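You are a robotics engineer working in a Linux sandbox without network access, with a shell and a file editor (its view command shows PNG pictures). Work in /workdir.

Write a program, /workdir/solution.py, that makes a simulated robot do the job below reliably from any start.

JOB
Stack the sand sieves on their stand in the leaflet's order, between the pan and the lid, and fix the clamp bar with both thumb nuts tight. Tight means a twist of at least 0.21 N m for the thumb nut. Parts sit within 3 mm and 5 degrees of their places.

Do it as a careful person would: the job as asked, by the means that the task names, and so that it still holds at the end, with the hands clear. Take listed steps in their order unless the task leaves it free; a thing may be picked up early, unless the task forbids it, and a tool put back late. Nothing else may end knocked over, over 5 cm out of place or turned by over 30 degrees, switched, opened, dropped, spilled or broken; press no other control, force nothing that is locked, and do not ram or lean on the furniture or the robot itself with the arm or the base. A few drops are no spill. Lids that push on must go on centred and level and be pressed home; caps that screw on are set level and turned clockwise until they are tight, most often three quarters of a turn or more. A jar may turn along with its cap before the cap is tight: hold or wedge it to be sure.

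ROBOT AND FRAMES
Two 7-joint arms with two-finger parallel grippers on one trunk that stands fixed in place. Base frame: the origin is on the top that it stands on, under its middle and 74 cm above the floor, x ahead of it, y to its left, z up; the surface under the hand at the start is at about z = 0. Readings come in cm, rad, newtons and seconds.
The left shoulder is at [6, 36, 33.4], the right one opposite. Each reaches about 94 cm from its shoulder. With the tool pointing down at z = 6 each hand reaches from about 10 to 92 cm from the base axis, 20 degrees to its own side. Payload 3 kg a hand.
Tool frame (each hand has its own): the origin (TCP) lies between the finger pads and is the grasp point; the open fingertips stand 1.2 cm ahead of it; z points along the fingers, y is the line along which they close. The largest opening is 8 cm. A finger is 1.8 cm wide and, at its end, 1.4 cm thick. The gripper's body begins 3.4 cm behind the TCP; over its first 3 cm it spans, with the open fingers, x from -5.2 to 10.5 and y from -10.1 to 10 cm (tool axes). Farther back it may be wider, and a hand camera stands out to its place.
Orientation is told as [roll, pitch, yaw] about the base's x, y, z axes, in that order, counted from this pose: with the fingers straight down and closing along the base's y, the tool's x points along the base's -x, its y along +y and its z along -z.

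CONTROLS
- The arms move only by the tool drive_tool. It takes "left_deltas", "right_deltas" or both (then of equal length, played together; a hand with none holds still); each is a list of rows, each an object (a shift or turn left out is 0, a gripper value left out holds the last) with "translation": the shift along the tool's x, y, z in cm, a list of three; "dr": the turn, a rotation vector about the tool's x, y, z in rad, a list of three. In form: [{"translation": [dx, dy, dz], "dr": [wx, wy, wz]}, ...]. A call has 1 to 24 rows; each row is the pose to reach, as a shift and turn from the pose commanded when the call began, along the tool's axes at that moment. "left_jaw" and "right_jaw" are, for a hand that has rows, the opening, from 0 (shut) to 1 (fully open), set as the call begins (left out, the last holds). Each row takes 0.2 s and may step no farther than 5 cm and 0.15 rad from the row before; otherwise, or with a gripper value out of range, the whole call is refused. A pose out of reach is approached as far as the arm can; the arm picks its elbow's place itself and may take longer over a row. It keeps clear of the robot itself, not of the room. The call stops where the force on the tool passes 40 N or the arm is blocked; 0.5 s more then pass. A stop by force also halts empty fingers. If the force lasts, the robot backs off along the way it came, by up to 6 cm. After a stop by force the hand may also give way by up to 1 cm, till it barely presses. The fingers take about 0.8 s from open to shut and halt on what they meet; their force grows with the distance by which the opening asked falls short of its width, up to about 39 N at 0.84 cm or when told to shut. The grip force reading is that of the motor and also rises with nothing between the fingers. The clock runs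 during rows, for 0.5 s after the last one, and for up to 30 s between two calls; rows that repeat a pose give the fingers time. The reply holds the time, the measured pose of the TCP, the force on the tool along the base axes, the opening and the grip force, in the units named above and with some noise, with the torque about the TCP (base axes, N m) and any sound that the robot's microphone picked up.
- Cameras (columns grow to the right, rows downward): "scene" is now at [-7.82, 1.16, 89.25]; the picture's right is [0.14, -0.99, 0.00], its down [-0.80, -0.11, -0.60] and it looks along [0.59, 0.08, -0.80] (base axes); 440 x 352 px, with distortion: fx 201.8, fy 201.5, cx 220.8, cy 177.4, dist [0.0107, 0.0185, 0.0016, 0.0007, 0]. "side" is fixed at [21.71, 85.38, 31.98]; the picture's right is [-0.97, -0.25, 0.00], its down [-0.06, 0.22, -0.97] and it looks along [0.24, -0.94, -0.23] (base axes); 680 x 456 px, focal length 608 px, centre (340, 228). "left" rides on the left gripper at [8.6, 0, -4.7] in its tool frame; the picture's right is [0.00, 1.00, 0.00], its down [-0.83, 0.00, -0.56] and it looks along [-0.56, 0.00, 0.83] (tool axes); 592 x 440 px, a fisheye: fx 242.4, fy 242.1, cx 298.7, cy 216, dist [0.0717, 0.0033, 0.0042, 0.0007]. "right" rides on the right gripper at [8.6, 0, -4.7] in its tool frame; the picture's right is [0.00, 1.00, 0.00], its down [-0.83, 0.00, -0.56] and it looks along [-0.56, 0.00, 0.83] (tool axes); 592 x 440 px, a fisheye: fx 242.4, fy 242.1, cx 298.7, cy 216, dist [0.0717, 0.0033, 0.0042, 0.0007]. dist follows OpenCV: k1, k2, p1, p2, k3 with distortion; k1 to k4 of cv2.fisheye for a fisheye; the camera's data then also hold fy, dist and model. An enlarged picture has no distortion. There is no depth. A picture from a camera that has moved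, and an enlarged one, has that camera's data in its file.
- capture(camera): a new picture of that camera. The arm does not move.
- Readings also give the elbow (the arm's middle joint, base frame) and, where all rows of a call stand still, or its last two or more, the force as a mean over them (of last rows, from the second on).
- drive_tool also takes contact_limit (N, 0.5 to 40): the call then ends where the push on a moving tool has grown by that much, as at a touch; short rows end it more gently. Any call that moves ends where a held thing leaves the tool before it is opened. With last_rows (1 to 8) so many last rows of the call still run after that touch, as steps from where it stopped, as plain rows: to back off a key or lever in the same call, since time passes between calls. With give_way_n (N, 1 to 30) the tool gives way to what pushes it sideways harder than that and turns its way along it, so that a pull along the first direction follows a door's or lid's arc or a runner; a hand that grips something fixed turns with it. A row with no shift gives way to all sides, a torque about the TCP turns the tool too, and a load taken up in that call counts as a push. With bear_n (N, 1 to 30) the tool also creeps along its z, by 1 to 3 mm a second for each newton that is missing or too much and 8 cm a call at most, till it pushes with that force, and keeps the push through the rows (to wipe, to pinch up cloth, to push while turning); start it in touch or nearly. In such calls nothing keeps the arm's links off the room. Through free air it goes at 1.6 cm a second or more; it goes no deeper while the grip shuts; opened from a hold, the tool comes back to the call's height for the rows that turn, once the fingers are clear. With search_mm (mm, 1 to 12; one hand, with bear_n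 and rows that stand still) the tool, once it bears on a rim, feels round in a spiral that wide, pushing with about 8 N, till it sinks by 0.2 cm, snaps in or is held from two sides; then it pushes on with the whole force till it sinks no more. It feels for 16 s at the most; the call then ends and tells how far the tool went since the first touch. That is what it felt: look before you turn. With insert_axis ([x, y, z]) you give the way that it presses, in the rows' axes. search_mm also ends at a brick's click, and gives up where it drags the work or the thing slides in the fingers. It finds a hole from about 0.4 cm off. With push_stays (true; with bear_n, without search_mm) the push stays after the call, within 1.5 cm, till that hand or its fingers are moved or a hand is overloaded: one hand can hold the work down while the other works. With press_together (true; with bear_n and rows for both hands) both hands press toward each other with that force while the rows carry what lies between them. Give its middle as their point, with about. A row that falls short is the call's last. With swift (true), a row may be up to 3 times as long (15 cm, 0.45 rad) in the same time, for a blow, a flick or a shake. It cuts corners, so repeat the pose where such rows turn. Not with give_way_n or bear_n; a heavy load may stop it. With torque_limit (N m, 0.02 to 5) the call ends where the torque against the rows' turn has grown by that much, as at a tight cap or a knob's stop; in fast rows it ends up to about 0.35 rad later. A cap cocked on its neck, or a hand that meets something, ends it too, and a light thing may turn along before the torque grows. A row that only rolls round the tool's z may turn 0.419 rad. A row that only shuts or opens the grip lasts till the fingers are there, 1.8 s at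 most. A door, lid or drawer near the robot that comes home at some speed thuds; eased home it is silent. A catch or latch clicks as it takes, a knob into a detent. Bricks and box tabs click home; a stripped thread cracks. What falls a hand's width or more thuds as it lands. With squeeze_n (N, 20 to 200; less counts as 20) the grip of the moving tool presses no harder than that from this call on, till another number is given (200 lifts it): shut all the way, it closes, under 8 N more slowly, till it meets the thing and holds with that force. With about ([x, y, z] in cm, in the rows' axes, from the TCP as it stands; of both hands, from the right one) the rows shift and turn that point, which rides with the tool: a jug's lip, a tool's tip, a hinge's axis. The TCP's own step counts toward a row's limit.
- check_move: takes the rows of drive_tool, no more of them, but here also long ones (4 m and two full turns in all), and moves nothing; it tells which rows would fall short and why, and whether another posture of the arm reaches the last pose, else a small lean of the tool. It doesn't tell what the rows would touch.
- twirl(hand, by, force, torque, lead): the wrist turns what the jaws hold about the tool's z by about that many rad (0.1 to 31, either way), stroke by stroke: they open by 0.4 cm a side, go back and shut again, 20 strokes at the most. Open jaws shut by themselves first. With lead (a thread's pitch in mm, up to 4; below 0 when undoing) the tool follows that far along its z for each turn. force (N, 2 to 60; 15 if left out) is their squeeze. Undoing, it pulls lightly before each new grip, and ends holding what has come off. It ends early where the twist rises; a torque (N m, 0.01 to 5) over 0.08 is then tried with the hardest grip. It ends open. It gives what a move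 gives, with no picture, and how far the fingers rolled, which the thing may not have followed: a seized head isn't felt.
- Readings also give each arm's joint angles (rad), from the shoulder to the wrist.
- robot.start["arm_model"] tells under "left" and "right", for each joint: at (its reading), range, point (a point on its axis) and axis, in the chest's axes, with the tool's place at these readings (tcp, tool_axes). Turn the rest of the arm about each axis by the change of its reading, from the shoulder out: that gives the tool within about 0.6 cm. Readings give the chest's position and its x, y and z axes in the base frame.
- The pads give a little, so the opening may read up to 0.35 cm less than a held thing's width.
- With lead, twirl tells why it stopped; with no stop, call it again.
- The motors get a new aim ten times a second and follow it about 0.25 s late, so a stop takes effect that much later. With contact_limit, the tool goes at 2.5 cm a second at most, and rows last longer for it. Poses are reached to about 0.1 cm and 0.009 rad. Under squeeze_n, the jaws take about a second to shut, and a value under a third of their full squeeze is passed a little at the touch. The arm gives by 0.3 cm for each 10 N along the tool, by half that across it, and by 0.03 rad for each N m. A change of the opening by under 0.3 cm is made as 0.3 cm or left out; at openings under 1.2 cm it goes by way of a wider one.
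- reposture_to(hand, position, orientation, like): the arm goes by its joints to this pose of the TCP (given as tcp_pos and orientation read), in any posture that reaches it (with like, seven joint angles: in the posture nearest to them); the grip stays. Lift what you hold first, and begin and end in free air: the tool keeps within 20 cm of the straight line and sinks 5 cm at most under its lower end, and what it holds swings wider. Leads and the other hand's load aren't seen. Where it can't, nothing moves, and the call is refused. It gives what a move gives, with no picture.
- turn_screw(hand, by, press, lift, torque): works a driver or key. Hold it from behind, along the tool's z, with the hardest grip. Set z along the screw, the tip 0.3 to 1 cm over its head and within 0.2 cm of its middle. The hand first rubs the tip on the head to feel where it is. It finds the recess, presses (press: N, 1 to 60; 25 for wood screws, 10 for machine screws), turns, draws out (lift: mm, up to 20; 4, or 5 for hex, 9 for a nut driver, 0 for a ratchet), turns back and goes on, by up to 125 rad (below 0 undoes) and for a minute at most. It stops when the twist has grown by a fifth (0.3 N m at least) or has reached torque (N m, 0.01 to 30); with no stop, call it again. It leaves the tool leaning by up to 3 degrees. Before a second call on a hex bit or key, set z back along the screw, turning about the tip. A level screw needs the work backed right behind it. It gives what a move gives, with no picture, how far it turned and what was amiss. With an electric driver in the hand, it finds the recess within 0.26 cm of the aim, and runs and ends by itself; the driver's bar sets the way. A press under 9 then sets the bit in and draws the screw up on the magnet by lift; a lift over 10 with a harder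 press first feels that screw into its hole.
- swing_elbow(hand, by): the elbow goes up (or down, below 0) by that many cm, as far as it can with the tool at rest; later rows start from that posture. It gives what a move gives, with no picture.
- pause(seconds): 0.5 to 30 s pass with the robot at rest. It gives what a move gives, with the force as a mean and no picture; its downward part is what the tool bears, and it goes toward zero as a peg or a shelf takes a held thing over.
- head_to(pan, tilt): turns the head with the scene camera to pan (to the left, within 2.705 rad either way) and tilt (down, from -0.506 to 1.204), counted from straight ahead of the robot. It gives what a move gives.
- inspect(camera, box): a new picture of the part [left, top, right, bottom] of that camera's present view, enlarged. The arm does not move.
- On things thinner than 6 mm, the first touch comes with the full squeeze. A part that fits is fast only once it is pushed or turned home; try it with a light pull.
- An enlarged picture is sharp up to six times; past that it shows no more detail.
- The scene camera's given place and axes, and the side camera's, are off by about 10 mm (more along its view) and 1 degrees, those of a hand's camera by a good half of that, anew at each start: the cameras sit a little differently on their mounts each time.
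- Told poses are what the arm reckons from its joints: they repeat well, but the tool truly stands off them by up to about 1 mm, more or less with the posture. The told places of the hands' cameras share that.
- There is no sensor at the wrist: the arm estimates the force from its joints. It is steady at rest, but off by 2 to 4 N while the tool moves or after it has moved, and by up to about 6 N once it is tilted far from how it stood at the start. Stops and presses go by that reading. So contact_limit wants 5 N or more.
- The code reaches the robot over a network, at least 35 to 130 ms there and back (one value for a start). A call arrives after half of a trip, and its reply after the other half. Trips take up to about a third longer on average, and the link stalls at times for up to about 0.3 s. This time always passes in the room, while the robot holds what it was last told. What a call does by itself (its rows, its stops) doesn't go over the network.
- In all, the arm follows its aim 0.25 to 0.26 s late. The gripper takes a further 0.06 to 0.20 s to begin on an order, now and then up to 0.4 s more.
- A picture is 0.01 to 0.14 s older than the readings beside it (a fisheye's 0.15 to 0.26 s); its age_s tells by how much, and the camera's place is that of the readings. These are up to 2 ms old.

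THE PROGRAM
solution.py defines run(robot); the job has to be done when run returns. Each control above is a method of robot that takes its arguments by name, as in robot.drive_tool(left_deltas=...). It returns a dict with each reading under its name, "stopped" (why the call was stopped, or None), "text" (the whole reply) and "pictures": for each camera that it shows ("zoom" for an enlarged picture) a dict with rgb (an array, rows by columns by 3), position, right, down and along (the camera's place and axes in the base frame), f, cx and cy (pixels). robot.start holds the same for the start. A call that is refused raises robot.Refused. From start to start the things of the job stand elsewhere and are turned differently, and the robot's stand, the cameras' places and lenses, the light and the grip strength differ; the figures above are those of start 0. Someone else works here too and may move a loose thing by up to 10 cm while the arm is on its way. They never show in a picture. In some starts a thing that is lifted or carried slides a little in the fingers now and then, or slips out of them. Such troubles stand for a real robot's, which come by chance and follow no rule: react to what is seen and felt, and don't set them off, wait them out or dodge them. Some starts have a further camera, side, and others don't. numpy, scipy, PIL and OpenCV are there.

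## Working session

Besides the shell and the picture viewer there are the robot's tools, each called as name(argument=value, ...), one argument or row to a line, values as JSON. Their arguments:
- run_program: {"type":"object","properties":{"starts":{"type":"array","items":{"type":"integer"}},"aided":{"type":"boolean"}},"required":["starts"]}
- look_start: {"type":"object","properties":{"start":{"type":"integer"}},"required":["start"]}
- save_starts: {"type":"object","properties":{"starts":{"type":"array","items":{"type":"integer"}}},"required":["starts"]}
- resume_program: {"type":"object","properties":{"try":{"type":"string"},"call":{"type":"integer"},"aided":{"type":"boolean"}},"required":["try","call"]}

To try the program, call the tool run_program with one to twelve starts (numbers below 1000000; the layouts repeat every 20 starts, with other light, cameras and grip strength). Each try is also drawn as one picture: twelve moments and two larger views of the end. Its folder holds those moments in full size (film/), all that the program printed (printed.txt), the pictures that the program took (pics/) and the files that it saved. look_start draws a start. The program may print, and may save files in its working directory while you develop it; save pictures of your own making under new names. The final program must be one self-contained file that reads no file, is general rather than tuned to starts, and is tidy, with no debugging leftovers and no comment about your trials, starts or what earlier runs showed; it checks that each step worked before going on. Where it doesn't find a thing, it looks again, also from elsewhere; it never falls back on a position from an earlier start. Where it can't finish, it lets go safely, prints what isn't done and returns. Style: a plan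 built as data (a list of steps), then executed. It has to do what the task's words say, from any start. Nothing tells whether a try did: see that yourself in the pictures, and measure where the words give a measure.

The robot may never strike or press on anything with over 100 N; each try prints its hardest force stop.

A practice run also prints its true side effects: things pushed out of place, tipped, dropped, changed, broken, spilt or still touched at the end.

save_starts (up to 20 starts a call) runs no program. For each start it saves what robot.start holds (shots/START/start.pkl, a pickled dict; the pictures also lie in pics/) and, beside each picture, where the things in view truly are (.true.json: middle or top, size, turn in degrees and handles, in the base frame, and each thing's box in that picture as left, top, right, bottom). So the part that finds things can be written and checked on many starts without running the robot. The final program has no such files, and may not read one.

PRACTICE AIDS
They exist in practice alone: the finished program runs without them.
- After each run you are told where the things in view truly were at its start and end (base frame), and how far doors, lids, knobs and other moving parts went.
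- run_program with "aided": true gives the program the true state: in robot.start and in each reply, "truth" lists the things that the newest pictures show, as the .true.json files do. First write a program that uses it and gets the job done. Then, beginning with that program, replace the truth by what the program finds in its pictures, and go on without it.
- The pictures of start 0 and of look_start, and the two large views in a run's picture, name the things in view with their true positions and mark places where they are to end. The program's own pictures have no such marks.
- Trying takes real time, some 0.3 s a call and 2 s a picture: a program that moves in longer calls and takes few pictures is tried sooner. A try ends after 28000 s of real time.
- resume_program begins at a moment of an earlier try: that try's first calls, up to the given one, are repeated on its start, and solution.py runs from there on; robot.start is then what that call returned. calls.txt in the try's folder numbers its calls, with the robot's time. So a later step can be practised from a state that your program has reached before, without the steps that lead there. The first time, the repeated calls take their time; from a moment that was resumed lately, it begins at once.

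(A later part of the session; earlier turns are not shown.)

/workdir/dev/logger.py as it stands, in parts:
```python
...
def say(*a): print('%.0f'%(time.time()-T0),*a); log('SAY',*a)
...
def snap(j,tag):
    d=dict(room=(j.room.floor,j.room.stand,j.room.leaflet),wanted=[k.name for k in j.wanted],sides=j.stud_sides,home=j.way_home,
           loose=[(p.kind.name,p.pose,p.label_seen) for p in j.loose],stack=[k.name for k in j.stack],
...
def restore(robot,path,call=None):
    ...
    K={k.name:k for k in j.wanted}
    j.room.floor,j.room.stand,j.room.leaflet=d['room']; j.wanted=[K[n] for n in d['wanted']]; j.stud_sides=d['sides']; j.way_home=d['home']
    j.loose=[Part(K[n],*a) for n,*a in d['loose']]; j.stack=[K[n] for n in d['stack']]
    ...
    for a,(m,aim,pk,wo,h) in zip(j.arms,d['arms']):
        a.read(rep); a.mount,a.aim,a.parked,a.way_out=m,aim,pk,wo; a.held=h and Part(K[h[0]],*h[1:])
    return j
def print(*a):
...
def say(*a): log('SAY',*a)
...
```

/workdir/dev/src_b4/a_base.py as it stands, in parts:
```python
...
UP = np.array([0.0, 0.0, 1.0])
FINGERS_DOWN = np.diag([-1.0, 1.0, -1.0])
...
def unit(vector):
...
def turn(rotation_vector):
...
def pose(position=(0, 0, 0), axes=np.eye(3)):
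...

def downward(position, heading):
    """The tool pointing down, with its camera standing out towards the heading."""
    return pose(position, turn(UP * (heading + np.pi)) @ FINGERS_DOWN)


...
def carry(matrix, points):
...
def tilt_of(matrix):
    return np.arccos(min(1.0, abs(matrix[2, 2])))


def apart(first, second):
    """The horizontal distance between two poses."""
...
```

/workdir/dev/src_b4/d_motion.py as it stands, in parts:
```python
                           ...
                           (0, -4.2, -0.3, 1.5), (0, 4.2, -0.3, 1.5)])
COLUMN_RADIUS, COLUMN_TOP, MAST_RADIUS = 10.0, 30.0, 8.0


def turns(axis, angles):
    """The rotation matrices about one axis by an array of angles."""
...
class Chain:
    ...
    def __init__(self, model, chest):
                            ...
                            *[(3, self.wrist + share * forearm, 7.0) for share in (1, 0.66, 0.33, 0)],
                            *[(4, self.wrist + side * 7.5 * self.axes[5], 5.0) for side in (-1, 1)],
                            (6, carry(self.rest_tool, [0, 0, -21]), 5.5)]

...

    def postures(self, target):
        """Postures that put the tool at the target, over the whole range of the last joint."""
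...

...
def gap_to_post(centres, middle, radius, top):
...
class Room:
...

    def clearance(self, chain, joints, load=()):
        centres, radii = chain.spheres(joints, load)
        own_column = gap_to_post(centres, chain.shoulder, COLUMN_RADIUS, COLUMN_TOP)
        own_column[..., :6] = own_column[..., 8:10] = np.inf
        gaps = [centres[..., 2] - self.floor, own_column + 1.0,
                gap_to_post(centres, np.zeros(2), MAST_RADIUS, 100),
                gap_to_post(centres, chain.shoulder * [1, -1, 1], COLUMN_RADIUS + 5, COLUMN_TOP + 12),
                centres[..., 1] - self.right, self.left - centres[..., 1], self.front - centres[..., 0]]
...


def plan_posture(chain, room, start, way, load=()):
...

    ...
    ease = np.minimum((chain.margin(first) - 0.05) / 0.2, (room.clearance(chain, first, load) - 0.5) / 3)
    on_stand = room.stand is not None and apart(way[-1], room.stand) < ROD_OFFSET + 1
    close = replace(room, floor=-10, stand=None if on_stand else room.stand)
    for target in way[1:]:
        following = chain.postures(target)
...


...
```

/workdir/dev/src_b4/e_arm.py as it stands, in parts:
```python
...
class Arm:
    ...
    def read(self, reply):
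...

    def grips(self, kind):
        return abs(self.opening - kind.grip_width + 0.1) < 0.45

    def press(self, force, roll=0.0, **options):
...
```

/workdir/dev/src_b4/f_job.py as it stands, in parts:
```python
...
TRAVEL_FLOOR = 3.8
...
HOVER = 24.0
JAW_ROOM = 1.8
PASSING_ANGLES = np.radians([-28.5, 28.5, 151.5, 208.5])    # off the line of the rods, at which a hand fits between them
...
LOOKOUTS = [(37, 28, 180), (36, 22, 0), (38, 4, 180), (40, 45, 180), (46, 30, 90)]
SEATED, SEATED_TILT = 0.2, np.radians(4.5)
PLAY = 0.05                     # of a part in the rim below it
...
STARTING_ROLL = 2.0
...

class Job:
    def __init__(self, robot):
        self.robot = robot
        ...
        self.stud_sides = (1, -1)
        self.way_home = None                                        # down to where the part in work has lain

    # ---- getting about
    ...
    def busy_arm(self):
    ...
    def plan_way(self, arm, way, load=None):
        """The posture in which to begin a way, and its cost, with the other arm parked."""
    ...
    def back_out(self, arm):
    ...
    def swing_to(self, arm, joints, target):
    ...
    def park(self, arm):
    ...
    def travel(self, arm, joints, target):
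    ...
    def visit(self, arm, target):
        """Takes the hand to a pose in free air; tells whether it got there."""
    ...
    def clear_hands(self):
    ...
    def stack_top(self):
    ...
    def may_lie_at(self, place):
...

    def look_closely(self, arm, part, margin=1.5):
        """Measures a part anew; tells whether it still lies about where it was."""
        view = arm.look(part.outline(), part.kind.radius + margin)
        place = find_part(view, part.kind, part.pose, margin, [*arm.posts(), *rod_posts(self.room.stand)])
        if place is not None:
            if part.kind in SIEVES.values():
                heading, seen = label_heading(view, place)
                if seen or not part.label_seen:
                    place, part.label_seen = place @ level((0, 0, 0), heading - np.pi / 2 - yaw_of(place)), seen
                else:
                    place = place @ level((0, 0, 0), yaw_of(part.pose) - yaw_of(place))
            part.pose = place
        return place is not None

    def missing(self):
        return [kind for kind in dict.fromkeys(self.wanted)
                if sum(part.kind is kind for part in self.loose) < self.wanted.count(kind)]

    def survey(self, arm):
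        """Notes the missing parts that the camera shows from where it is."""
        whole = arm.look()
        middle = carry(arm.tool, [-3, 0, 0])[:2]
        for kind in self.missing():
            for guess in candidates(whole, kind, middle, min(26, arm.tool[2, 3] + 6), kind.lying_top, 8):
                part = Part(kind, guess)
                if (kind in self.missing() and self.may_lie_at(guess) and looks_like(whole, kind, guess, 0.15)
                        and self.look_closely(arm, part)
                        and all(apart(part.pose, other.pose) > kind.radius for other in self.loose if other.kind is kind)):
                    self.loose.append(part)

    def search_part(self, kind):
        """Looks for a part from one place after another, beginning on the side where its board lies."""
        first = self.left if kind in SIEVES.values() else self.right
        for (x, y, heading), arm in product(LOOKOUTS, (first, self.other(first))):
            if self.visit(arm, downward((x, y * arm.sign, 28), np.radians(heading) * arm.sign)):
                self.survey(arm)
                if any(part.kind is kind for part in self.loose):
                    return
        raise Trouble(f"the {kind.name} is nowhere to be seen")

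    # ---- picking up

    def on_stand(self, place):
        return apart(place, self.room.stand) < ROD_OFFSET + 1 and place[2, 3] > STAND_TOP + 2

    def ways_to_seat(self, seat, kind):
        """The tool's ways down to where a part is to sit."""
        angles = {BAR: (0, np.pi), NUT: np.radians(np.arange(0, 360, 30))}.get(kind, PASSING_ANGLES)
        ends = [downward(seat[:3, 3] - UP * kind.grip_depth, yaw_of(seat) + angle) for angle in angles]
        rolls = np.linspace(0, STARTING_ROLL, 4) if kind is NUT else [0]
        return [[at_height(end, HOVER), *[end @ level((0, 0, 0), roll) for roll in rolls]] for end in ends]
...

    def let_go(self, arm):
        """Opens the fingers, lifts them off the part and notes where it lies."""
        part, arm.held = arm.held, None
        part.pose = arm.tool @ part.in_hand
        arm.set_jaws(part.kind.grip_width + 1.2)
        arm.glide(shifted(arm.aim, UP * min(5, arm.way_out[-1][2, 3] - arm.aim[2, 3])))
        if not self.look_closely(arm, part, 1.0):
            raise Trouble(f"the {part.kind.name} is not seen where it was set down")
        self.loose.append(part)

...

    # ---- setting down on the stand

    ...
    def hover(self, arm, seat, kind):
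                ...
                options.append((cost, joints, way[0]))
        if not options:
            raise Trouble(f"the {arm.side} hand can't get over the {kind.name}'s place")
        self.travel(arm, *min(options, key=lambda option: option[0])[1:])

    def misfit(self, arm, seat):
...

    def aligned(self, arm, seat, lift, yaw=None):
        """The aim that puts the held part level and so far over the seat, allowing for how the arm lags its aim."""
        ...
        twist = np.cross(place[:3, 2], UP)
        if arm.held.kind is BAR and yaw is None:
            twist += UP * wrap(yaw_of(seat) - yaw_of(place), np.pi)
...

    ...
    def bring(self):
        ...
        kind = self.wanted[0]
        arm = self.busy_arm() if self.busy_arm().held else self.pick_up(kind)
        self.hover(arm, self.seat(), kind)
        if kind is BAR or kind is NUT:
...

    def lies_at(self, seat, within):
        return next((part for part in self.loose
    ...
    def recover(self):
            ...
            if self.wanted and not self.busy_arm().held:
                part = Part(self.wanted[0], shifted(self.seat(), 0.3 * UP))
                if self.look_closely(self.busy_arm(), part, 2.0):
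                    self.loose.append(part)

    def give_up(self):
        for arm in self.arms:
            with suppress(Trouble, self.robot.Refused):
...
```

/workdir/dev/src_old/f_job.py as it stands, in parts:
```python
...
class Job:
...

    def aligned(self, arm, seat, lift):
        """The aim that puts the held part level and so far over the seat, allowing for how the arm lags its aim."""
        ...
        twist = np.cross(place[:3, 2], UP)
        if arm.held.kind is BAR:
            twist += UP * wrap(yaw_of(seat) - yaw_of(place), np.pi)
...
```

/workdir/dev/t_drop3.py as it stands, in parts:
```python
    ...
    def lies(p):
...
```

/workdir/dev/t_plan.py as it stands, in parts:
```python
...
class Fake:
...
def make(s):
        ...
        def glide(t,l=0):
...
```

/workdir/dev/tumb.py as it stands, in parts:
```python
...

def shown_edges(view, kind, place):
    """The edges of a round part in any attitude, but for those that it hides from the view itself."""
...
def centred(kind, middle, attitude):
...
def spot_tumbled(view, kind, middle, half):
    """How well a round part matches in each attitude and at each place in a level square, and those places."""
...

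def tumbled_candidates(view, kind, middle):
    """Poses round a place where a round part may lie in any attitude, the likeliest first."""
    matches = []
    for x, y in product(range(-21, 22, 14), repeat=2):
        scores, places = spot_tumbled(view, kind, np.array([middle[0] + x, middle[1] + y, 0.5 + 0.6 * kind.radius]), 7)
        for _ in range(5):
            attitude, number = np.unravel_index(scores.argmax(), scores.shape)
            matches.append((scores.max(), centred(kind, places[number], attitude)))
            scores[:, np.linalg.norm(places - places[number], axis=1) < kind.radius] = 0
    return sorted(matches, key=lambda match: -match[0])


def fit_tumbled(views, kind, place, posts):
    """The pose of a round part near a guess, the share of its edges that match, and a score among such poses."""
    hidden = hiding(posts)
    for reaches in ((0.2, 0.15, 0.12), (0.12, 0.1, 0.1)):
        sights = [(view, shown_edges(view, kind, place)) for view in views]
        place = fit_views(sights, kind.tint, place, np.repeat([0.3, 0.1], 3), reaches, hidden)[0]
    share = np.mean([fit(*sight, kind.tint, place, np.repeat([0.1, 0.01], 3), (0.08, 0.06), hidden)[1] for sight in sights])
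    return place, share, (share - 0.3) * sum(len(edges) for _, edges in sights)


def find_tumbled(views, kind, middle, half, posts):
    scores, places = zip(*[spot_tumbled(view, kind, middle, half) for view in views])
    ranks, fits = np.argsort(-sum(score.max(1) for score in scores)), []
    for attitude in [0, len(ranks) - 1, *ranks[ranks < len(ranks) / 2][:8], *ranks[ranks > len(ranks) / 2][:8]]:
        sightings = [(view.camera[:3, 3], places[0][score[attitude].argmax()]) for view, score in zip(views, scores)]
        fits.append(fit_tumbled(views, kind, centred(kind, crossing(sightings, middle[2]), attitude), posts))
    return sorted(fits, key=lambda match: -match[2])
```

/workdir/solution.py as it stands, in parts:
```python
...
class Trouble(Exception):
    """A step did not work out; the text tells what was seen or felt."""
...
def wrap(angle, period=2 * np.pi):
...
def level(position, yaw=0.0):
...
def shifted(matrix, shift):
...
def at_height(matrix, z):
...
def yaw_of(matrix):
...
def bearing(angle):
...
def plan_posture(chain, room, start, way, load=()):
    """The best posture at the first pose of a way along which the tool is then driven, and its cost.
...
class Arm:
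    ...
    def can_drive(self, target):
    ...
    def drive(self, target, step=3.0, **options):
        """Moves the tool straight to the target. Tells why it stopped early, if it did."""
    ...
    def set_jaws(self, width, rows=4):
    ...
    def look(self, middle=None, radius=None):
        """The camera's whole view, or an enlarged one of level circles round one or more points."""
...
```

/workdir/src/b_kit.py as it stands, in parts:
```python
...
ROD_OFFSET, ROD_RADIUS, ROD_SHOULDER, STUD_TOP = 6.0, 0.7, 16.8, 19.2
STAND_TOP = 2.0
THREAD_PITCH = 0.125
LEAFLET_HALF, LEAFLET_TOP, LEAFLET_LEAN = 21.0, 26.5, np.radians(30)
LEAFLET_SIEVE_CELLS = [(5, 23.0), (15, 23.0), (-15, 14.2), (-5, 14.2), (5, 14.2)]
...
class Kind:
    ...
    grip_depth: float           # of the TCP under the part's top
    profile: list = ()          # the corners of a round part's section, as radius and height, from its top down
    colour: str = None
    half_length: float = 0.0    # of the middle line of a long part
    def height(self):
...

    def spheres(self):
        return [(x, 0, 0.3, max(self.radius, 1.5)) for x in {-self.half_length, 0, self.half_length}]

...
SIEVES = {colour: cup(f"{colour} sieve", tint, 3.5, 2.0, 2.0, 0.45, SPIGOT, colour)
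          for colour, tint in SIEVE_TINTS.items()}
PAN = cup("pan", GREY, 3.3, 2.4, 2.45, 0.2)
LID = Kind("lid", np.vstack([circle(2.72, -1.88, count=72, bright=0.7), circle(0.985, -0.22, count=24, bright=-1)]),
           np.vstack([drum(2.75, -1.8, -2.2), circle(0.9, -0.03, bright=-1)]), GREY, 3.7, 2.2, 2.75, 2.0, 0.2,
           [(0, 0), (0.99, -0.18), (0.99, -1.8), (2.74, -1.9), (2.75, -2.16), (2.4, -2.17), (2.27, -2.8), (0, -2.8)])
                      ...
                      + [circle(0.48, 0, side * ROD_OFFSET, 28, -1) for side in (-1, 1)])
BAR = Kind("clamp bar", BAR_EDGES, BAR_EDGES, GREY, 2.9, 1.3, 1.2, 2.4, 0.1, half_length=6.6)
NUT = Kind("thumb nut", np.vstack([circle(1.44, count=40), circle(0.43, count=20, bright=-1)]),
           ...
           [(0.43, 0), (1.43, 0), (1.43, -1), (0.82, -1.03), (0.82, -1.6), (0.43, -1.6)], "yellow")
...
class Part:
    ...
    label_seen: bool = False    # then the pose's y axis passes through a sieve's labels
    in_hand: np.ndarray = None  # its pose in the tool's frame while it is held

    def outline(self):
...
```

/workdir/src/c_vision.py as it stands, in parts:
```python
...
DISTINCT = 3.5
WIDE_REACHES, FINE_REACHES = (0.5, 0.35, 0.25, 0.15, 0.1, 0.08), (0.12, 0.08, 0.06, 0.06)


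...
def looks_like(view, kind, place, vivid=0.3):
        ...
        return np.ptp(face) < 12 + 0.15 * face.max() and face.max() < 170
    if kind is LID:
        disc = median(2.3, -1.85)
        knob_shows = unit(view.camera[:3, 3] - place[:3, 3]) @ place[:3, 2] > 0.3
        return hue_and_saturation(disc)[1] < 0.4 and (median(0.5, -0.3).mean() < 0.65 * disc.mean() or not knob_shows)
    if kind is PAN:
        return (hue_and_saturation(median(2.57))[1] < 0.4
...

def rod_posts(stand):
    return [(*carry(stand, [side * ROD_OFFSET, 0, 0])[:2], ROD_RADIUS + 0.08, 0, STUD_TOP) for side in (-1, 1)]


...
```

```bash
cd /workdir && python3 - <<'E'
def sub(path,a,b):
    s=open(path).read(); assert s.count(a)==1,(path,a,s.count(a)); open(path,'w').write(s.replace(a,b))
A,K,V,M,R,J=['src/'+n+'.py' for n in('a_base','b_kit','c_vision','d_motion','e_arm','f_job')]
# ---- base
sub(A,'''def downward(position, heading):
    """The tool pointing down, with its camera standing out towards the heading."""
    return pose(position, turn(UP * (heading + np.pi)) @ FINGERS_DOWN)
''','''def downward(position, heading, lean=0.0):
    """The tool pointing down, with its camera standing out towards the heading; a lean raises the camera."""
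    return pose(position, turn(UP * (heading + np.pi)) @ FINGERS_DOWN @ turn([0, lean, 0]))


def swivel_of(in_hand):
    """The lean of the tool at which a part between its pads is upright."""
    return np.arctan2(in_hand[0, 2], -in_hand[2, 2])
''')
sub(A,"    return np.arccos(min(1.0, abs(matrix[2, 2])))","    return np.arccos(np.clip(matrix[2, 2], -1, 1))")
# ---- kit
sub(K,'''    profile: list = ()          # the corners of a round part's section, as radius and height, from its top down
''','''    profile: list               # the corners of its section, as radius and height, from the top down
''')
sub(K,'''    def spheres(self):
''','''    def waist(self):
        """The middle of its widest wall."""
        return UP * np.mean([z for radius, z in self.profile if radius > self.radius - 0.05])

    def spheres(self):
''')
sub(K,"1.2, 2.4, 0.1, half_length=6.6)","1.2, 2.4, 0.1, [(1.2, 0), (1.2, -1.3)], half_length=6.6)")
sub(K,'''    in_hand: np.ndarray = None  # its pose in the tool's frame while it is held
''','''    tumbled: bool = False       # it does not lie upright, and is taken by its waist
    in_hand: np.ndarray = None  # its pose in the tool's frame while it is held

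    def width(self):
        return 2 * self.kind.radius if self.tumbled else self.kind.grip_width

    def lowest(self):
        return self.pose[2, 3] + min(z * self.pose[2, 2] - r * np.sin(tilt_of(self.pose)) for r, z in self.kind.profile)
''')
# ---- vision
sub(V,'''    if kind is LID:
        disc = median(2.3, -1.85)
        knob_shows = unit(view.camera[:3, 3] - place[:3, 3]) @ place[:3, 2] > 0.3
        return hue_and_saturation(disc)[1] < 0.4 and (median(0.5, -0.3).mean() < 0.65 * disc.mean() or not knob_shows)
''','''    if kind is LID and unit(view.camera[:3, 3] - place[:3, 3]) @ place[:3, 2] > 0.3:
        disc = median(2.3, -1.85)
        return hue_and_saturation(disc)[1] < 0.4 and median(0.5, -0.3).mean() < 0.65 * disc.mean()
    if kind is LID:
        return hue_and_saturation(median(2.6, -2.1))[1] < 0.3
''')
t=open('dev/tumb.py').read()
a=t.index('def tumbled_candidates'); 
t=t[:a]+'''def tumbled_candidates(view, kind, middle):
    """Poses round a place where a round part may lie in any attitude, the likeliest first."""
    matches = []
    for x, y in product(range(-21, 22, 14), repeat=2):
        scores, places = spot_tumbled(view, kind, np.array([middle[0] + x, middle[1] + y, 0.5 + 0.6 * kind.radius]), 7)
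        for _ in range(5):
            attitude, number = np.unravel_index(scores.argmax(), scores.shape)
            place = centred(kind, places[number], attitude)
            matches.append((scores.max() * sum(int(looks_like(view, kind, place, vivid)) for vivid in (0.15, 0.6)), place))
            scores[:, np.linalg.norm(places - places[number], axis=1) < kind.radius] = 0
    return [place for score, place in sorted(matches, key=lambda match: -match[0]) if score > 9]


def fit_tumbled(views, kind, place, posts):
    """The pose of a round part near a guess, the share of its edges that match, and a score among such poses."""
    hidden = hiding(posts)
    for reaches in ((0.2, 0.15, 0.12), (0.12, 0.1, 0.1)):
        sights = [(view, shown_edges(view, kind, place)) for view in views]
        place = fit_views(sights, kind.tint, place, np.repeat([0.3, 0.1], 3), reaches, hidden)[0]
    share = np.mean([fit(*sight, kind.tint, place, np.repeat([0.1, 0.01], 3), (0.08, 0.06), hidden)[1] for sight in sights])
    return place, share, (share - 0.3) * sum(len(edges) for _, edges in sights)


def find_tumbled(views, kind, guess, half, posts):
    """The pose of a round part in any attitude within so many cm of the guess, or None."""
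    middle = carry(guess, -UP * kind.height() / 2)
    scores, places = zip(*[spot_tumbled(view, kind, middle, half) for view in views])
    ranks, fits = np.argsort(-sum(score.max(1) for score in scores)), []
    for attitude in [0, len(ranks) - 1, *ranks[ranks < len(ranks) / 2][:8], *ranks[ranks > len(ranks) / 2][:8]]:
        sightings = [(view.camera[:3, 3], places[0][score[attitude].argmax()]) for view, score in zip(views, scores)]
        fits.append(fit_tumbled(views, kind, centred(kind, crossing(sightings, middle[2]), attitude), posts))
    place, share, _ = max(fits, key=lambda match: match[2])
    say('  tumbled', kind.name, len(views), '%.2f' % share, place[:3, 3], '%.0f' % np.degrees(tilt_of(place)))
    like = all(looks_like(view, kind, place) for view in views)
    return place if like and share > (0.3 if kind in SIEVES.values() else 0.5) else None
'''
sub(V,"def rod_posts(stand):",t[t.index('def shown_edges'):]+"\n\ndef rod_posts(stand):")
sub(V,"(0.12, 0.08, 0.06, 0.06)\n","(0.12, 0.08, 0.06, 0.06)\n"+t.split('\n')[0]+"\n")
# ---- motion
sub(M,'''    def clearance(self, chain, joints, load=()):
        centres, radii = chain.spheres(joints, load)
        own_column = gap_to_post(centres, chain.shoulder, COLUMN_RADIUS, COLUMN_TOP)
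        own_column[..., :6] = own_column[..., 8:10] = np.inf
        gaps = [centres[..., 2] - self.floor, own_column + 1.0,
                gap_to_post(centres, np.zeros(2), MAST_RADIUS, 100),
''','''    def on_stand(self, place):
        return self.stand is not None and apart(place, self.stand) < (ROD_OFFSET + 1 if place[2, 3] > 15 else 2.5)

    def clearance(self, chain, joints, load=()):
        centres, radii = chain.spheres(joints, load)
        gaps = [centres[..., 2] - self.floor, chain.own_gaps(joints, centres),
                gap_to_post(centres, np.zeros(2), MAST_RADIUS, 100),
''')
sub(M,'''    def postures(self, target):''','''    def own_gaps(self, joints, centres):
        """From the spheres' centres to the arm's column; for the wrist's housings, to those of the shoulder."""
        gaps = gap_to_post(centres, self.shoulder, COLUMN_RADIUS, COLUMN_TOP) + 1
        housing = HOUSING * turns(self.axes[0], joints[..., 0] - self.rest[0]) @ self.axes[1]
        housings = self.shoulder + np.stack([-housing, housing], -2)
        gaps[..., :6], gaps[..., 8:10] = np.inf, np.linalg.norm(centres[..., 8:10, :] - housings, axis=-1) - 7.5
        return gaps

    def postures(self, target):''')
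sub(M,"self.wrist + side * 7.5 * self.axes[5]","self.wrist + side * HOUSING * self.axes[5]")
sub(M,"COLUMN_RADIUS, COLUMN_TOP, MAST_RADIUS = 10.0, 30.0, 8.0\n","COLUMN_RADIUS, COLUMN_TOP, MAST_RADIUS = 10.0, 30.0, 8.0\nHOUSING = 7.5                   # how far a motor's housing stands out sideways from its joint\n")
sub(M,'''    on_stand = room.stand is not None and apart(way[-1], room.stand) < ROD_OFFSET + 1
    close = replace(room, floor=-10, stand=None if on_stand else room.stand)
''','''    close = replace(room, floor=-10, stand=None if room.on_stand(way[-1]) else room.stand)
''')
# ---- arm
sub(R,'''    def grips(self, kind):
        return abs(self.opening - kind.grip_width + 0.1) < 0.45
''','''    def grips(self, part):
        return abs(self.opening - part.width() + 0.1) < 0.45
''')
E
grep -n "tilt_of\|grips(" src/*.py | cut -c1-170
```

```text
src/a_base.py:81:def tilt_of(matrix):
src/b_kit.py:112:        return self.pose[2, 3] + min(z * self.pose[2, 2] - r * np.sin(tilt_of(self.pose)) for r, z in self.kind.profile)
src/c_vision.py:332:    say('  tumbled', kind.name, len(views), '%.2f' % share, place[:3, 3], '%.0f' % np.degrees(tilt_of(place)))
src/e_arm.py:60:    def grips(self, part):
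src/f_job.py:305:        if not arm.grips(kind):
src/f_job.py:348:        place = find_held(view, part.kind, arm.tool, part.in_hand, arm.posts()) if arm.grips(part.kind) else None
src/f_job.py:412:        kind, swivel = arm.held.kind, tilt_of(arm.held.in_hand)
src/f_job.py:445:        say('  sight', part.in_hand[:3, 3], '%.1f' % np.degrees(tilt_of(part.in_hand)), offset[:2], '%.2f' % agreement)
src/f_job.py:459:        if self.misfit(arm, seat)[2] > SEATED or not arm.grips(arm.held.kind):
src/f_job.py:470:            if part: say('  after', part.kind.name, (part.pose - self.seat())[:3, 3], '%.1f' % np.degrees(tilt_of(part.pose)))
src/f_job.py:471:            return part and np.abs((part.pose - self.seat())[:3, 3]).max() < 0.3 and tilt_of(part.pose) < SEATED_TILT and part
src/f_job.py:508:        say('  nut', (nut.pose - seat)[:3, 3], (np.linalg.inv(arm.tool) @ nut.pose)[:3, 3], '%.1f' % np.degrees(tilt_of(nut.pose)))
src/f_job.py:555:            if arm.held and not arm.grips(arm.held.kind):
```

```bash
cd /workdir && python3 - <<'E'
def sub(path,a,b):
    s=open(path).read(); assert s.count(a)==1,(path,a,s.count(a)); open(path,'w').write(s.replace(a,b))
def between(path,a,b,new):
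    s=open(path).read(); i=s.index(a); j=s.index(b,i); open(path,'w').write(s[:i]+new+s[j:])
J='src/f_job.py'; V='src/c_vision.py'; K='src/b_kit.py'
sub(K,'STAND_TOP = 2.0\n','STAND_TOP = 2.0\nSTAND_BORDER = [(x, y, 0) for x in np.linspace(-6.5, 6.5, 6) for y in (-3.2, 3.2)]     # 2 cm within its foot\'s edge\n')
sub(J,'''class Job:
    def __init__''','''def righting_angles(place):
    """Headings and leans at which to grip a tumbled part, each with a cost by how far from upright that leaves it."""
    up = place[:3, 2]
    for heading in np.arctan2(up[1], up[0]) + np.radians(np.arange(0, 360, 15)):
        askew, tilt = abs(np.cross(bearing(heading), up)[2]), np.arctan2(up @ bearing(heading), up[2])
        for lean in np.unique(np.clip([0, -tilt, wrap(np.pi - tilt)], *LEANS)) if askew < 0.2 else ():
            swivel = wrap(tilt + lean)
            rest = np.pi + 0.5 - abs(swivel) if abs(swivel) > UPSIDE_DOWN else abs(swivel - np.clip(swivel, *LEANS))
            yield heading, lean, 3 * rest + 4 * askew + 0.3 * abs(lean)


class Job:
    def __init__''')
sub(J,'''SEATED, SEATED_TILT''','''LEANS = np.radians([-12, 40])   # the least and the most at which a hand clears the table
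UPSIDE_DOWN = np.radians(155)   # a part that swivels more in one hand is passed to the other
MEETING_PLACES = list(product((32, 42, 52), (-24, -12, 0, 12, 24), (44, 52)))
PALM = [*product((-4.4, 0, 5, 9.7), (-3, 0, 3), [-4.2]), *product((-2.2, 2.2), (-9, -6, 6, 9), [-4.2])]
SEATED, SEATED_TILT''')
sub(J,'''        self.way_home = None                                        # down to where the part in work has lain
''','''        self.homes = []                                             # parts as they lay before they were picked up
        self.handled = set()                                        # kinds of parts that may lie in any attitude
''')
between(J,'    def look_closely(','    # ---- setting down on the stand','''    def look_closely(self, arm, part, margin=1.5):
        """Measures a part anew; tells whether it still lies about where it was."""
        kind, posts = part.kind, [*arm.posts(), *rod_posts(self.room.stand)]
        if part.tumbled:
            view = arm.look(part.waist(), kind.radius + 2)
            part.pose, share, _ = fit_tumbled([view], kind, part.pose, posts)
            say('  refit', kind.name, '%.2f' % share, part.pose[:3, 3], '%.0f' % np.degrees(tilt_of(part.pose)))
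            return share > 0.25 and looks_like(view, kind, part.pose)
        view = arm.look(part.outline(), kind.radius + margin)
        place = find_part(view, kind, part.pose, margin, posts)
        if place is not None:
            if kind in SIEVES.values():
                heading, seen = label_heading(view, place)
                if seen or not part.label_seen:
                    place, part.label_seen = place @ level((0, 0, 0), heading - np.pi / 2 - yaw_of(place)), seen
                else:
                    place = place @ level((0, 0, 0), yaw_of(part.pose) - yaw_of(place))
            part.pose = place
        return place is not None

    def missing(self, kind):
        return sum(part.kind is kind for part in self.loose) < self.wanted.count(kind)

    def is_new(self, part):
        """Whether a part is still missing, and is not one of its colour that has been noted already."""
        return self.missing(part.kind) and all(np.linalg.norm((other.outline() - part.waist())[:, :2], axis=1).min() > 1.5
                                               for other in self.loose if other.kind.colour == part.kind.colour)

    def survey(self, arm, whole):
        """Notes the missing parts that a view shows upright."""
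        middle = carry(arm.tool, [-3, 0, 0])[:2]
        for kind in [kind for kind in dict.fromkeys(self.wanted) if self.missing(kind) and kind not in self.handled]:
            for guess in candidates(whole, kind, middle, min(26, arm.tool[2, 3] + 6), kind.lying_top, 8):
                part = Part(kind, guess)
                if (self.missing(kind) and self.may_lie_at(guess) and looks_like(whole, kind, guess, 0.15)
                        and self.look_closely(arm, part) and self.is_new(part)):
                    self.loose.append(part)

    def second_view(self, arm, part, first):
        """A view of a part from well aside of a first one, and from where the rods don't hide it; or None."""
        def merit(place):
            camera = place @ pose([8.6, 0, 0])
            return min(apart(camera, first.camera), 12) + min(apart(camera, self.room.stand), 15) - apart(place, part.pose) / 4

        over = at_height(part.pose, max(HOVER, part.pose[2, 3] + 14))[:3, 3]
        places = [downward(over + aside * bearing(heading), heading)
                  for aside, heading in product((0, 10), np.radians(np.arange(0, 360, 45)))]
        if any(self.visit(arm, place) for place in sorted(places, key=merit, reverse=True)):
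            return arm.look(part.waist(), part.kind.radius + 2.5)
        return None

    def survey_tumbled(self, arm, guesses, floor):
        """Notes those of the guessed parts, in whatever attitude, that two views show lying on a floor."""
        posts = rod_posts(self.room.stand)
        for part, view in [(part, arm.look(part.waist(), part.kind.radius + 2.5)) for part in guesses]:
            part.pose = find_tumbled([view], part.kind, part.pose, 2, posts) if self.is_new(part) else None
            second = part.pose is not None and self.is_new(part) and self.second_view(arm, part, view)
            part.pose = find_tumbled([view, second], part.kind, part.pose, 2, posts) if second else None
            if part.pose is not None and floor - 0.7 < part.lowest() < floor + 4.5:
                part.tumbled = tilt_of(part.pose) > SEATED_TILT
                self.loose.append(part)

    def search_part(self, kind):
        """Looks for a part from one place after another, beginning on the side where its board lies."""
        first = self.left if kind in SIEVES.values() else self.right
        for (x, y, heading), arm in product(LOOKOUTS, (first, self.other(first))):
            if self.visit(arm, downward((x, y * arm.sign, 28), np.radians(heading) * arm.sign)):
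                whole = arm.look()
                self.survey(arm, whole)
                if kind in self.handled:
                    parts = [Part(kind, guess) for guess in tumbled_candidates(whole, kind, carry(arm.tool, [-3, 0, 0]))]
                    self.survey_tumbled(arm, [part for part in parts if self.may_lie_at(part.pose) and self.is_new(part)][:6], 0)
                if any(part.kind is kind for part in self.loose):
                    return
        self.handled |= {kind} - {BAR}
        raise Trouble(f"the {kind.name} is nowhere to be seen")

    # ---- picking up

    def ways_to_seat(self, seat, kind):
        """The tool's ways down to where a part is to sit."""
        angles = {BAR: (0, np.pi), NUT: np.radians(np.arange(0, 360, 30))}.get(kind, PASSING_ANGLES)
        ends = [downward(seat[:3, 3] - UP * kind.grip_depth, yaw_of(seat) + angle) for angle in angles]
        rolls = np.linspace(0, STARTING_ROLL, 4) if kind is NUT else [0]
        return [[at_height(end, HOVER), *[end @ level((0, 0, 0), roll) for roll in rolls]] for end in ends]

    def grasp_of(self, part, tool):
        """The pose, turned like that tool, for gripping an upright part at its top or a tumbled one by its waist."""
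        axes = tool[:3, :3]
        if not part.tumbled:
            return pose(part.pose[:3, 3] - UP * part.kind.grip_depth, axes)
        floor = max(part.lowest(), self.stack_top() * self.room.on_stand(part.pose))
        tips = part.waist()[2] + 1.2 * axes[2, 2] - 0.9 * abs(axes[2, 0])
        return pose(part.waist() - axes[:, 2] * max(0.55, (tips - floor - 0.3) / axes[2, 2]), axes)

    def ways_down(self, arm, part, grasp):
        """Ways down to a grasp on the table, each with a cost; none where the open hand has no room."""
        hand = carry(grasp, [*PALM, *[(0, side * (part.width() + JAW_ROOM + 1.6) / 2, 0) for side in (-1, 1)]])
        posts = [(point, other.kind.radius, point[2]) for other in self.loose if other is not part for point in other.outline()]
        posts += [(point, 2, STAND_TOP) for point in carry(self.room.stand, STAND_BORDER)]
        room = min(3, *[gap_to_post(hand, *post).min() for post in posts])
        outward, cost = (grasp[:3, 3] - arm.chain.shoulder) * [1, 1, 0], 0.2 * (3 - room)
        high, low, lowest = (at_height(grasp, z + max(0, grasp[2, 3] - 3.6)) for z in (10.5, 7.7, 6.3))
        if room < 1.2:
            return []
        if np.linalg.norm(outward) < 21.5:
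            return [([shifted(low, 22.5 * unit(outward) - outward), lowest, grasp], cost)]
        return [([high, grasp], cost), ([low, grasp], cost + 0.2)]

    def ways_to_grasp(self, arm, part):
        """Ways down to a loose part, each with a cost."""
        kind, yaw = part.kind, yaw_of(part.pose)
        if self.room.on_stand(part.pose):
            seat = level(part.pose[:3, 3], yaw if kind is BAR else yaw_of(self.room.stand))
            grasps = [self.grasp_of(part, way[0]) for way in self.ways_to_seat(seat, kind)]
            return [([at_height(grasp, HOVER), grasp], 3 * abs(grasp[:3, 1] @ part.pose[:3, 2])) for grasp in grasps]
        if part.tumbled:
            angles = righting_angles(part.pose)
        elif kind is BAR:
            angles = [(yaw, 0, 0), (yaw + np.pi, 0, 0)]
        else:
            labelled = kind in SIEVES.values()
            angles = [(heading, 0, 1.5 * labelled) for heading in np.radians(np.arange(0, 360, 20))]
            angles += [(yaw + angle, 0, 0) for angle in PASSING_ANGLES if labelled]
        return [(way, cost + more) for heading, lean, cost in angles
                for way, more in self.ways_down(arm, part, self.grasp_of(part, downward((0, 0, 0), heading, lean)))]

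    def plan_grasp(self, kind):
        """The arm, part, posture and way that serve best to fetch a part of this kind for its seat."""
        options = []
        for arm in self.arms:
            seating = min(self.plan_way(arm, way, kind.spheres())[1] for way in self.ways_to_seat(self.seat(), kind))
            for part in [part for part in self.loose if part.kind is kind and np.isfinite(seating)]:
                stretch = max(0, np.linalg.norm((part.pose[:3, 3] - arm.chain.shoulder)[:2]) - 45) / 20
                for way, cost in self.ways_to_grasp(arm, part):
                    joints, effort = self.plan_way(arm, way, kind.spheres())
                    options.append((seating + stretch + cost + effort, arm, part, joints, way))
        return cheapest(options, f"no hand can take the {kind.name} from where it lies to its place")

    def follow(self, arm, joints, way):
        """Takes the hand along a way, up to its last pose but one."""
        self.travel(arm, joints, way[0])
        for before, above in zip(way, way[1:-1]):
            arm.way_out.append(before)
            arm.glide(above, None)

    def reach_over(self, kind):
        """Brings a hand over a part of this kind and gives the arm, the part and the pose of the grasp."""
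        for _ in range(6):
            if not any(part.kind is kind for part in self.loose):
                self.search_part(kind)
            arm, part, joints, way = self.plan_grasp(kind)
            self.follow(arm, joints, way)
            arm.set_jaws(part.width() + JAW_ROOM, 1)
            planned = part.pose
            if not self.look_closely(arm, part):
                self.loose.clear()
                continue
            turns_along = kind is BAR or not (part.tumbled or self.room.on_stand(planned))
            twist = wrap(yaw_of(part.pose) - yaw_of(planned), np.pi) * turns_along
            slope = np.cross(UP, part.pose[:3, 2]) * (kind is BAR)
            grasp = self.grasp_of(part, nudged(way[-1], np.r_[0, 0, 0, UP * twist + slope]))
            if apart(part.pose, planned) < 1.0 and abs(twist) < 0.2 and arm.can_drive(grasp):
                return arm, part, grasp
        raise Trouble(f"no hand got over the {kind.name}")

    def grip(self, arm, part, grasp):
        """Lowers the open fingers round a part and shuts them."""
        kind, above = part.kind, at_height(grasp, arm.aim[2, 3])
        arm.glide(above, None)
        arm.way_out.append(above)
        arm.glide(grasp)
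        if not self.look_closely(arm, part, 0.8) or apart(self.grasp_of(part, grasp), grasp) > 0.7:
            raise Trouble(f"the {kind.name} is not between the fingers")
        arm.glide(shifted(arm.aim, (self.grasp_of(part, grasp) - arm.tool)[:3, 3]))
        self.handled |= {kind} - {BAR}
        arm.set_jaws(0, 5)
        if not arm.grips(part):
            shut_to = arm.opening
            arm.set_jaws(part.width() + JAW_ROOM)
            raise Trouble(f"the fingers shut to {shut_to} cm on the {kind.name}")
        inside = np.linalg.inv(arm.tool) @ part.pose
        yaw = yaw_of(FINGERS_DOWN @ inside[:3, :3])
        yaw -= wrap(yaw, np.pi) if kind is BAR else 0
        axes = turn([0, -swivel_of(inside) * part.tumbled, 0]) @ FINGERS_DOWN @ turn(UP * yaw)
        arm.held, part.in_hand = part, pose(inside[:3, 3] * [1, 0, 1], axes)

    def pick_up(self, kind):
        arm, part, grasp = self.reach_over(kind)
        self.grip(arm, part, grasp)
        self.loose.remove(part)
        if not part.tumbled and not self.room.on_stand(part.pose):
            self.homes.append(replace(part))
        self.back_out(arm)
        return arm

    def release(self, arm):
        part, arm.held = arm.held, None
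        part.pose = arm.tool @ part.in_hand
        arm.set_jaws(part.width() + 1.2)
        return part

    def put_back(self, arm):
        """Sets the held part down where one like it has lain, as upright as the hand can lean."""
        self.back_out(arm)
        part, options = arm.held, []
        for home in [home for home in self.homes if (home.kind is BAR) == (part.kind is BAR)]:
            taken = any(np.linalg.norm((other.outline() - home.waist())[:, :2], axis=1).min()
                        < other.kind.radius + part.kind.radius for other in self.loose)
            for angle in () if taken else np.radians(np.arange(0, 360, 180 if part.kind is BAR else 20)):
                tool = downward((0, 0, 0), yaw_of(home.pose) + angle, np.clip(swivel_of(part.in_hand), *LEANS))
                part.pose = tool @ part.in_hand
                tool = shifted(tool, [*(home.waist() - part.waist())[:2], home.lowest() - part.lowest()])
                for way, cost in self.ways_down(arm, part, tool):
                    joints, effort = self.plan_way(arm, way)
                    options.append((cost + effort + apart(tool, arm.tool) / 40, joints, way))
        joints, way = cheapest(options, f"there is no place to set the {part.kind.name} down")
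        self.follow(arm, joints, way)
        arm.way_out.append(arm.aim)
        if not arm.drive(shifted(way[-1], UP), contact_limit=10):
            arm.drive(shifted(way[-1], -0.4 * UP), step=0.4, contact_limit=7)
        self.release(arm)
        self.back_out(arm)

    def hand_over(self, giver):
        """Turns an upside-down part over in the air and has the other hand take it from above."""
        taker, kind, options = self.other(giver), giver.held.kind, []
        for place, heading in product(MEETING_PLACES, np.radians(np.arange(0, 360, 45))):
            offer = level(place, heading) @ np.linalg.inv(giver.held.in_hand)
            offering, cost = self.plan_way(giver, [offer])
            for side in (-1, 1) if np.isfinite(cost) else ():
                above = downward(place + 7 * UP, np.arctan2(*side * offer[1::-1, 1]))
                room = replace(self.room, other_arm=giver.chain.spheres(offering))
                taking, effort = plan_posture(taker.chain, room, taker.joints, [above, at_height(above, place[2])])
                options.append((cost + effort, offering, offer, taking, above))
        offering, offer, taking, above = cheapest(options, f"the hands can't meet to pass the {kind.name}")
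        self.travel(giver, offering, offer)
        taker.set_jaws(kind.grip_width + JAW_ROOM, 1)
        self.swing_to(taker, taking, above)
        part = Part(kind, level(carry(giver.tool, giver.held.in_hand[:3, 3])))
        if not self.look_closely(taker, part):
            raise Trouble(f"the {kind.name} is not seen upright in the {giver.side} hand")
        self.grip(taker, part, self.grasp_of(part, above))
        self.release(giver)
        self.back_out(taker)

    def fetch(self, kind):
        """Has a hand hold a part of this kind upright, and gives that arm. A tumbled part is righted first."""
        for _ in range(5):
            arm = self.busy_arm() if self.busy_arm().held else self.pick_up(kind)
            if not arm.held.tumbled:
                return arm
            if abs(swivel_of(arm.held.in_hand)) > UPSIDE_DOWN:
                self.hand_over(arm)
            else:
                self.put_back(arm)
        raise Trouble(f"the {kind.name} does not come to lie upright")

''')
sub(J,'''class Job:
    def __init__''','''def cheapest(options, failure):
    """Of options that each begin with their cost, the rest of the best one."""
    best = min(options, key=lambda option: option[0], default=[np.inf])
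    if not np.isfinite(best[0]):
        raise Trouble(failure)
    return best[1:]


class Job:
    def __init__''')
sub(J,'''        if not options:
            raise Trouble(f"the {arm.side} hand can't get over the {kind.name}'s place")
        self.travel(arm, *min(options, key=lambda option: option[0])[1:])
''','''        self.travel(arm, *cheapest(options, f"the {arm.side} hand can't get over the {kind.name}'s place"))
''')
sub(J,"if arm.grips(part.kind) else None","if arm.grips(part) else None")
sub(J,"kind, swivel = arm.held.kind, tilt_of(arm.held.in_hand)","kind, swivel = arm.held.kind, abs(swivel_of(arm.held.in_hand))")
sub(J,"np.degrees(tilt_of(part.in_hand))","np.degrees(swivel_of(part.in_hand))")
sub(J,"not arm.grips(arm.held.kind):\n            raise","not arm.grips(arm.held):\n            raise")
sub(J,"if arm.held and not arm.grips(arm.held.kind):","if arm.held and not arm.grips(arm.held):")
sub(J,"        arm = self.busy_arm() if self.busy_arm().held else self.pick_up(kind)\n        self.hover","        arm = self.fetch(kind)\n        self.hover")
sub(J,'''    def aligned(self, arm, seat, lift, yaw=None):''','''    def aligned(self, arm, seat, lift):''')
sub(J,"if arm.held.kind is BAR and yaw is None:","if arm.held.kind is BAR:")
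sub(J,'''    def lies_at(''','''    def let_go(self, arm):
        """Opens the fingers, lifts them off the part and notes where it lies."""
        part = self.release(arm)
        arm.glide(shifted(arm.aim, UP * min(5, arm.way_out[-1][2, 3] - arm.aim[2, 3])))
        if not self.look_closely(arm, part, 1.0):
            raise Trouble(f"the {part.kind.name} is not seen where it was set down")
        self.loose.append(part)

    def lies_at(''')
sub(J,'''                part = Part(self.wanted[0], shifted(self.seat(), 0.3 * UP))
                if self.look_closely(self.busy_arm(), part, 2.0):
                    self.loose.append(part)
''','''                part = Part(self.wanted[0], shifted(self.seat(), 0.3 * UP))
                if self.look_closely(self.busy_arm(), part, 2.0):
                    self.loose.append(part)
                elif part.kind in self.handled - {NUT}:
                    self.survey_tumbled(self.busy_arm(), [replace(part, pose=shifted(part.pose, UP))], self.stack_top() - 0.5)
''')
sub(K,'''    def waist(self):
        """The middle of its widest wall."""
        return UP * np.mean([z for radius, z in self.profile if radius > self.radius - 0.05])

''','')
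sub(K,'''    def lowest(self):''','''    def waist(self):
        """The middle of its widest wall."""
        return carry(self.pose, UP * np.mean([z for r, z in self.kind.profile if r > self.kind.radius - 0.05]))

    def lowest(self):''')
L='dev/logger.py'
sub(L,"home=j.way_home,","homes=[(p.kind.name,p.pose) for p in j.homes],handled=[k.name for k in j.handled],")
sub(L,"; j.way_home=d['home']","; j.homes=[Part(K[n],p) for n,p in d.get('homes',[])]; j.handled={K[n] for n in d.get('handled',[])}")
sub(L,"Part(K[h[0]],*h[1:])","Part(K[h[0]],h[1],h[2],False,h[3])")
E
dev/build.sh dev/logger.py dev/x1.py; python3 -m pyflakes solution.py 2>&1 | head; cat > dev/t_plan2.py <<'E'
import sys; sys.path.insert(0,'dev')
from t_plan import *
for s in map(int,sys.argv[1:]):
    j=make(s); j.clear_hands(); j.room.leaflet=j.true_leaflet; j.room.stand,j.room.floor=j.true_stand,TRAVEL_FLOOR; out=[]
    for giver in j.arms:
        t0=time.time(); taker=j.other(giver); j.clear_hands(); j.visit(giver,downward((35,25*giver.sign,10.5),np.pi))
        giver.held=Part(PAN,np.eye(4),False,True,pose([0,0,1.75],turn([0,-np.pi,0])@FINGERS_DOWN))
        taker.set_jaws=lambda *a:None; j.look_closely=lambda *a:False
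        try: j.hand_over(giver)
        except Trouble as e: out.append((giver.side,str(e)[:30],giver.tool[:3,3].round(),giver.joints.round(1),taker.joints.round(1),'%.0fs'%(time.time()-t0)))
        giver.held=None
        try: j.park(giver)
        except Trouble as e: out.append('!!'+str(e))
    for o in out: print(s,*o)
E
OMP_NUM_THREADS=1 python3 dev/t_plan2.py 0 1 6 8 13
```

```text
1827 solution.py
python3.13: No module named pyflakes
0 left the pan is not seen upright in [32. 24. 42.] [-0.7  0.5  0.7  2.8  1.5  2.8 -1.6] [ 0.9  0.4  0.3  1.1 -0.1  1.7 -0.3] 7s
0 right the pan is not seen upright in [ 32. -24.  42.] [-0.7  0.5  0.7  2.8  1.5  2.8 -1.6] [ 0.9  0.4  0.3  1.1 -0.1  1.7 -0.3] 8s
1 left the pan is not seen upright in [32. 12. 42.] [-0.1  0.5  0.6  2.7  1.8  2.9 -0.9] [ 0.5 -0.   0.5  1.7  0.   1.5  0.3] 7s
1 right the pan is not seen upright in [ 32. -24.  42.] [-0.7  0.5  0.7  2.8  1.5  2.8 -1.6] [ 0.9  0.4  0.3  1.1 -0.1  1.7 -0.3] 12s
6 left the pan is not seen upright in [32. 24. 42.] [-0.7  0.5  0.7  2.8  1.5  2.8 -1.6] [ 0.9  0.4  0.3  1.1 -0.1  1.7 -0.3] 8s
6 right the pan is not seen upright in [ 32. -12.  42.] [-0.2  0.5  0.7  2.6  1.8  2.8 -1. ] [ 0.5 -0.   0.5  1.7  0.   1.5  0.3] 8s
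8 left the pan is not seen upright in [32. 24. 42.] [-0.7  0.5  0.7  2.8  1.5  2.8 -1.6] [ 0.9  0.4  0.3  1.1 -0.1  1.7 -0.3] 7s
8 right the pan is not seen upright in [ 32. -12.  42.] [-0.2  0.5  0.7  2.6  1.8  2.8 -1. ] [ 0.5 -0.   0.5  1.7  0.   1.5  0.3] 6s
13 left the pan is not seen upright in [32. 12. 42.] [-0.2  0.5  0.7  2.6  1.8  2.8 -1. ] [ 0.5 -0.   0.5  1.7  0.   1.5  0.3] 7s
13 right the pan is not seen upright in [ 32. -24.  42.] [-0.7  0.5  0.7  2.8  1.5  2.8 -1.6] [ 0.9  0.4  0.3  1.1 -0.1  1.7 -0.3] 9s
```

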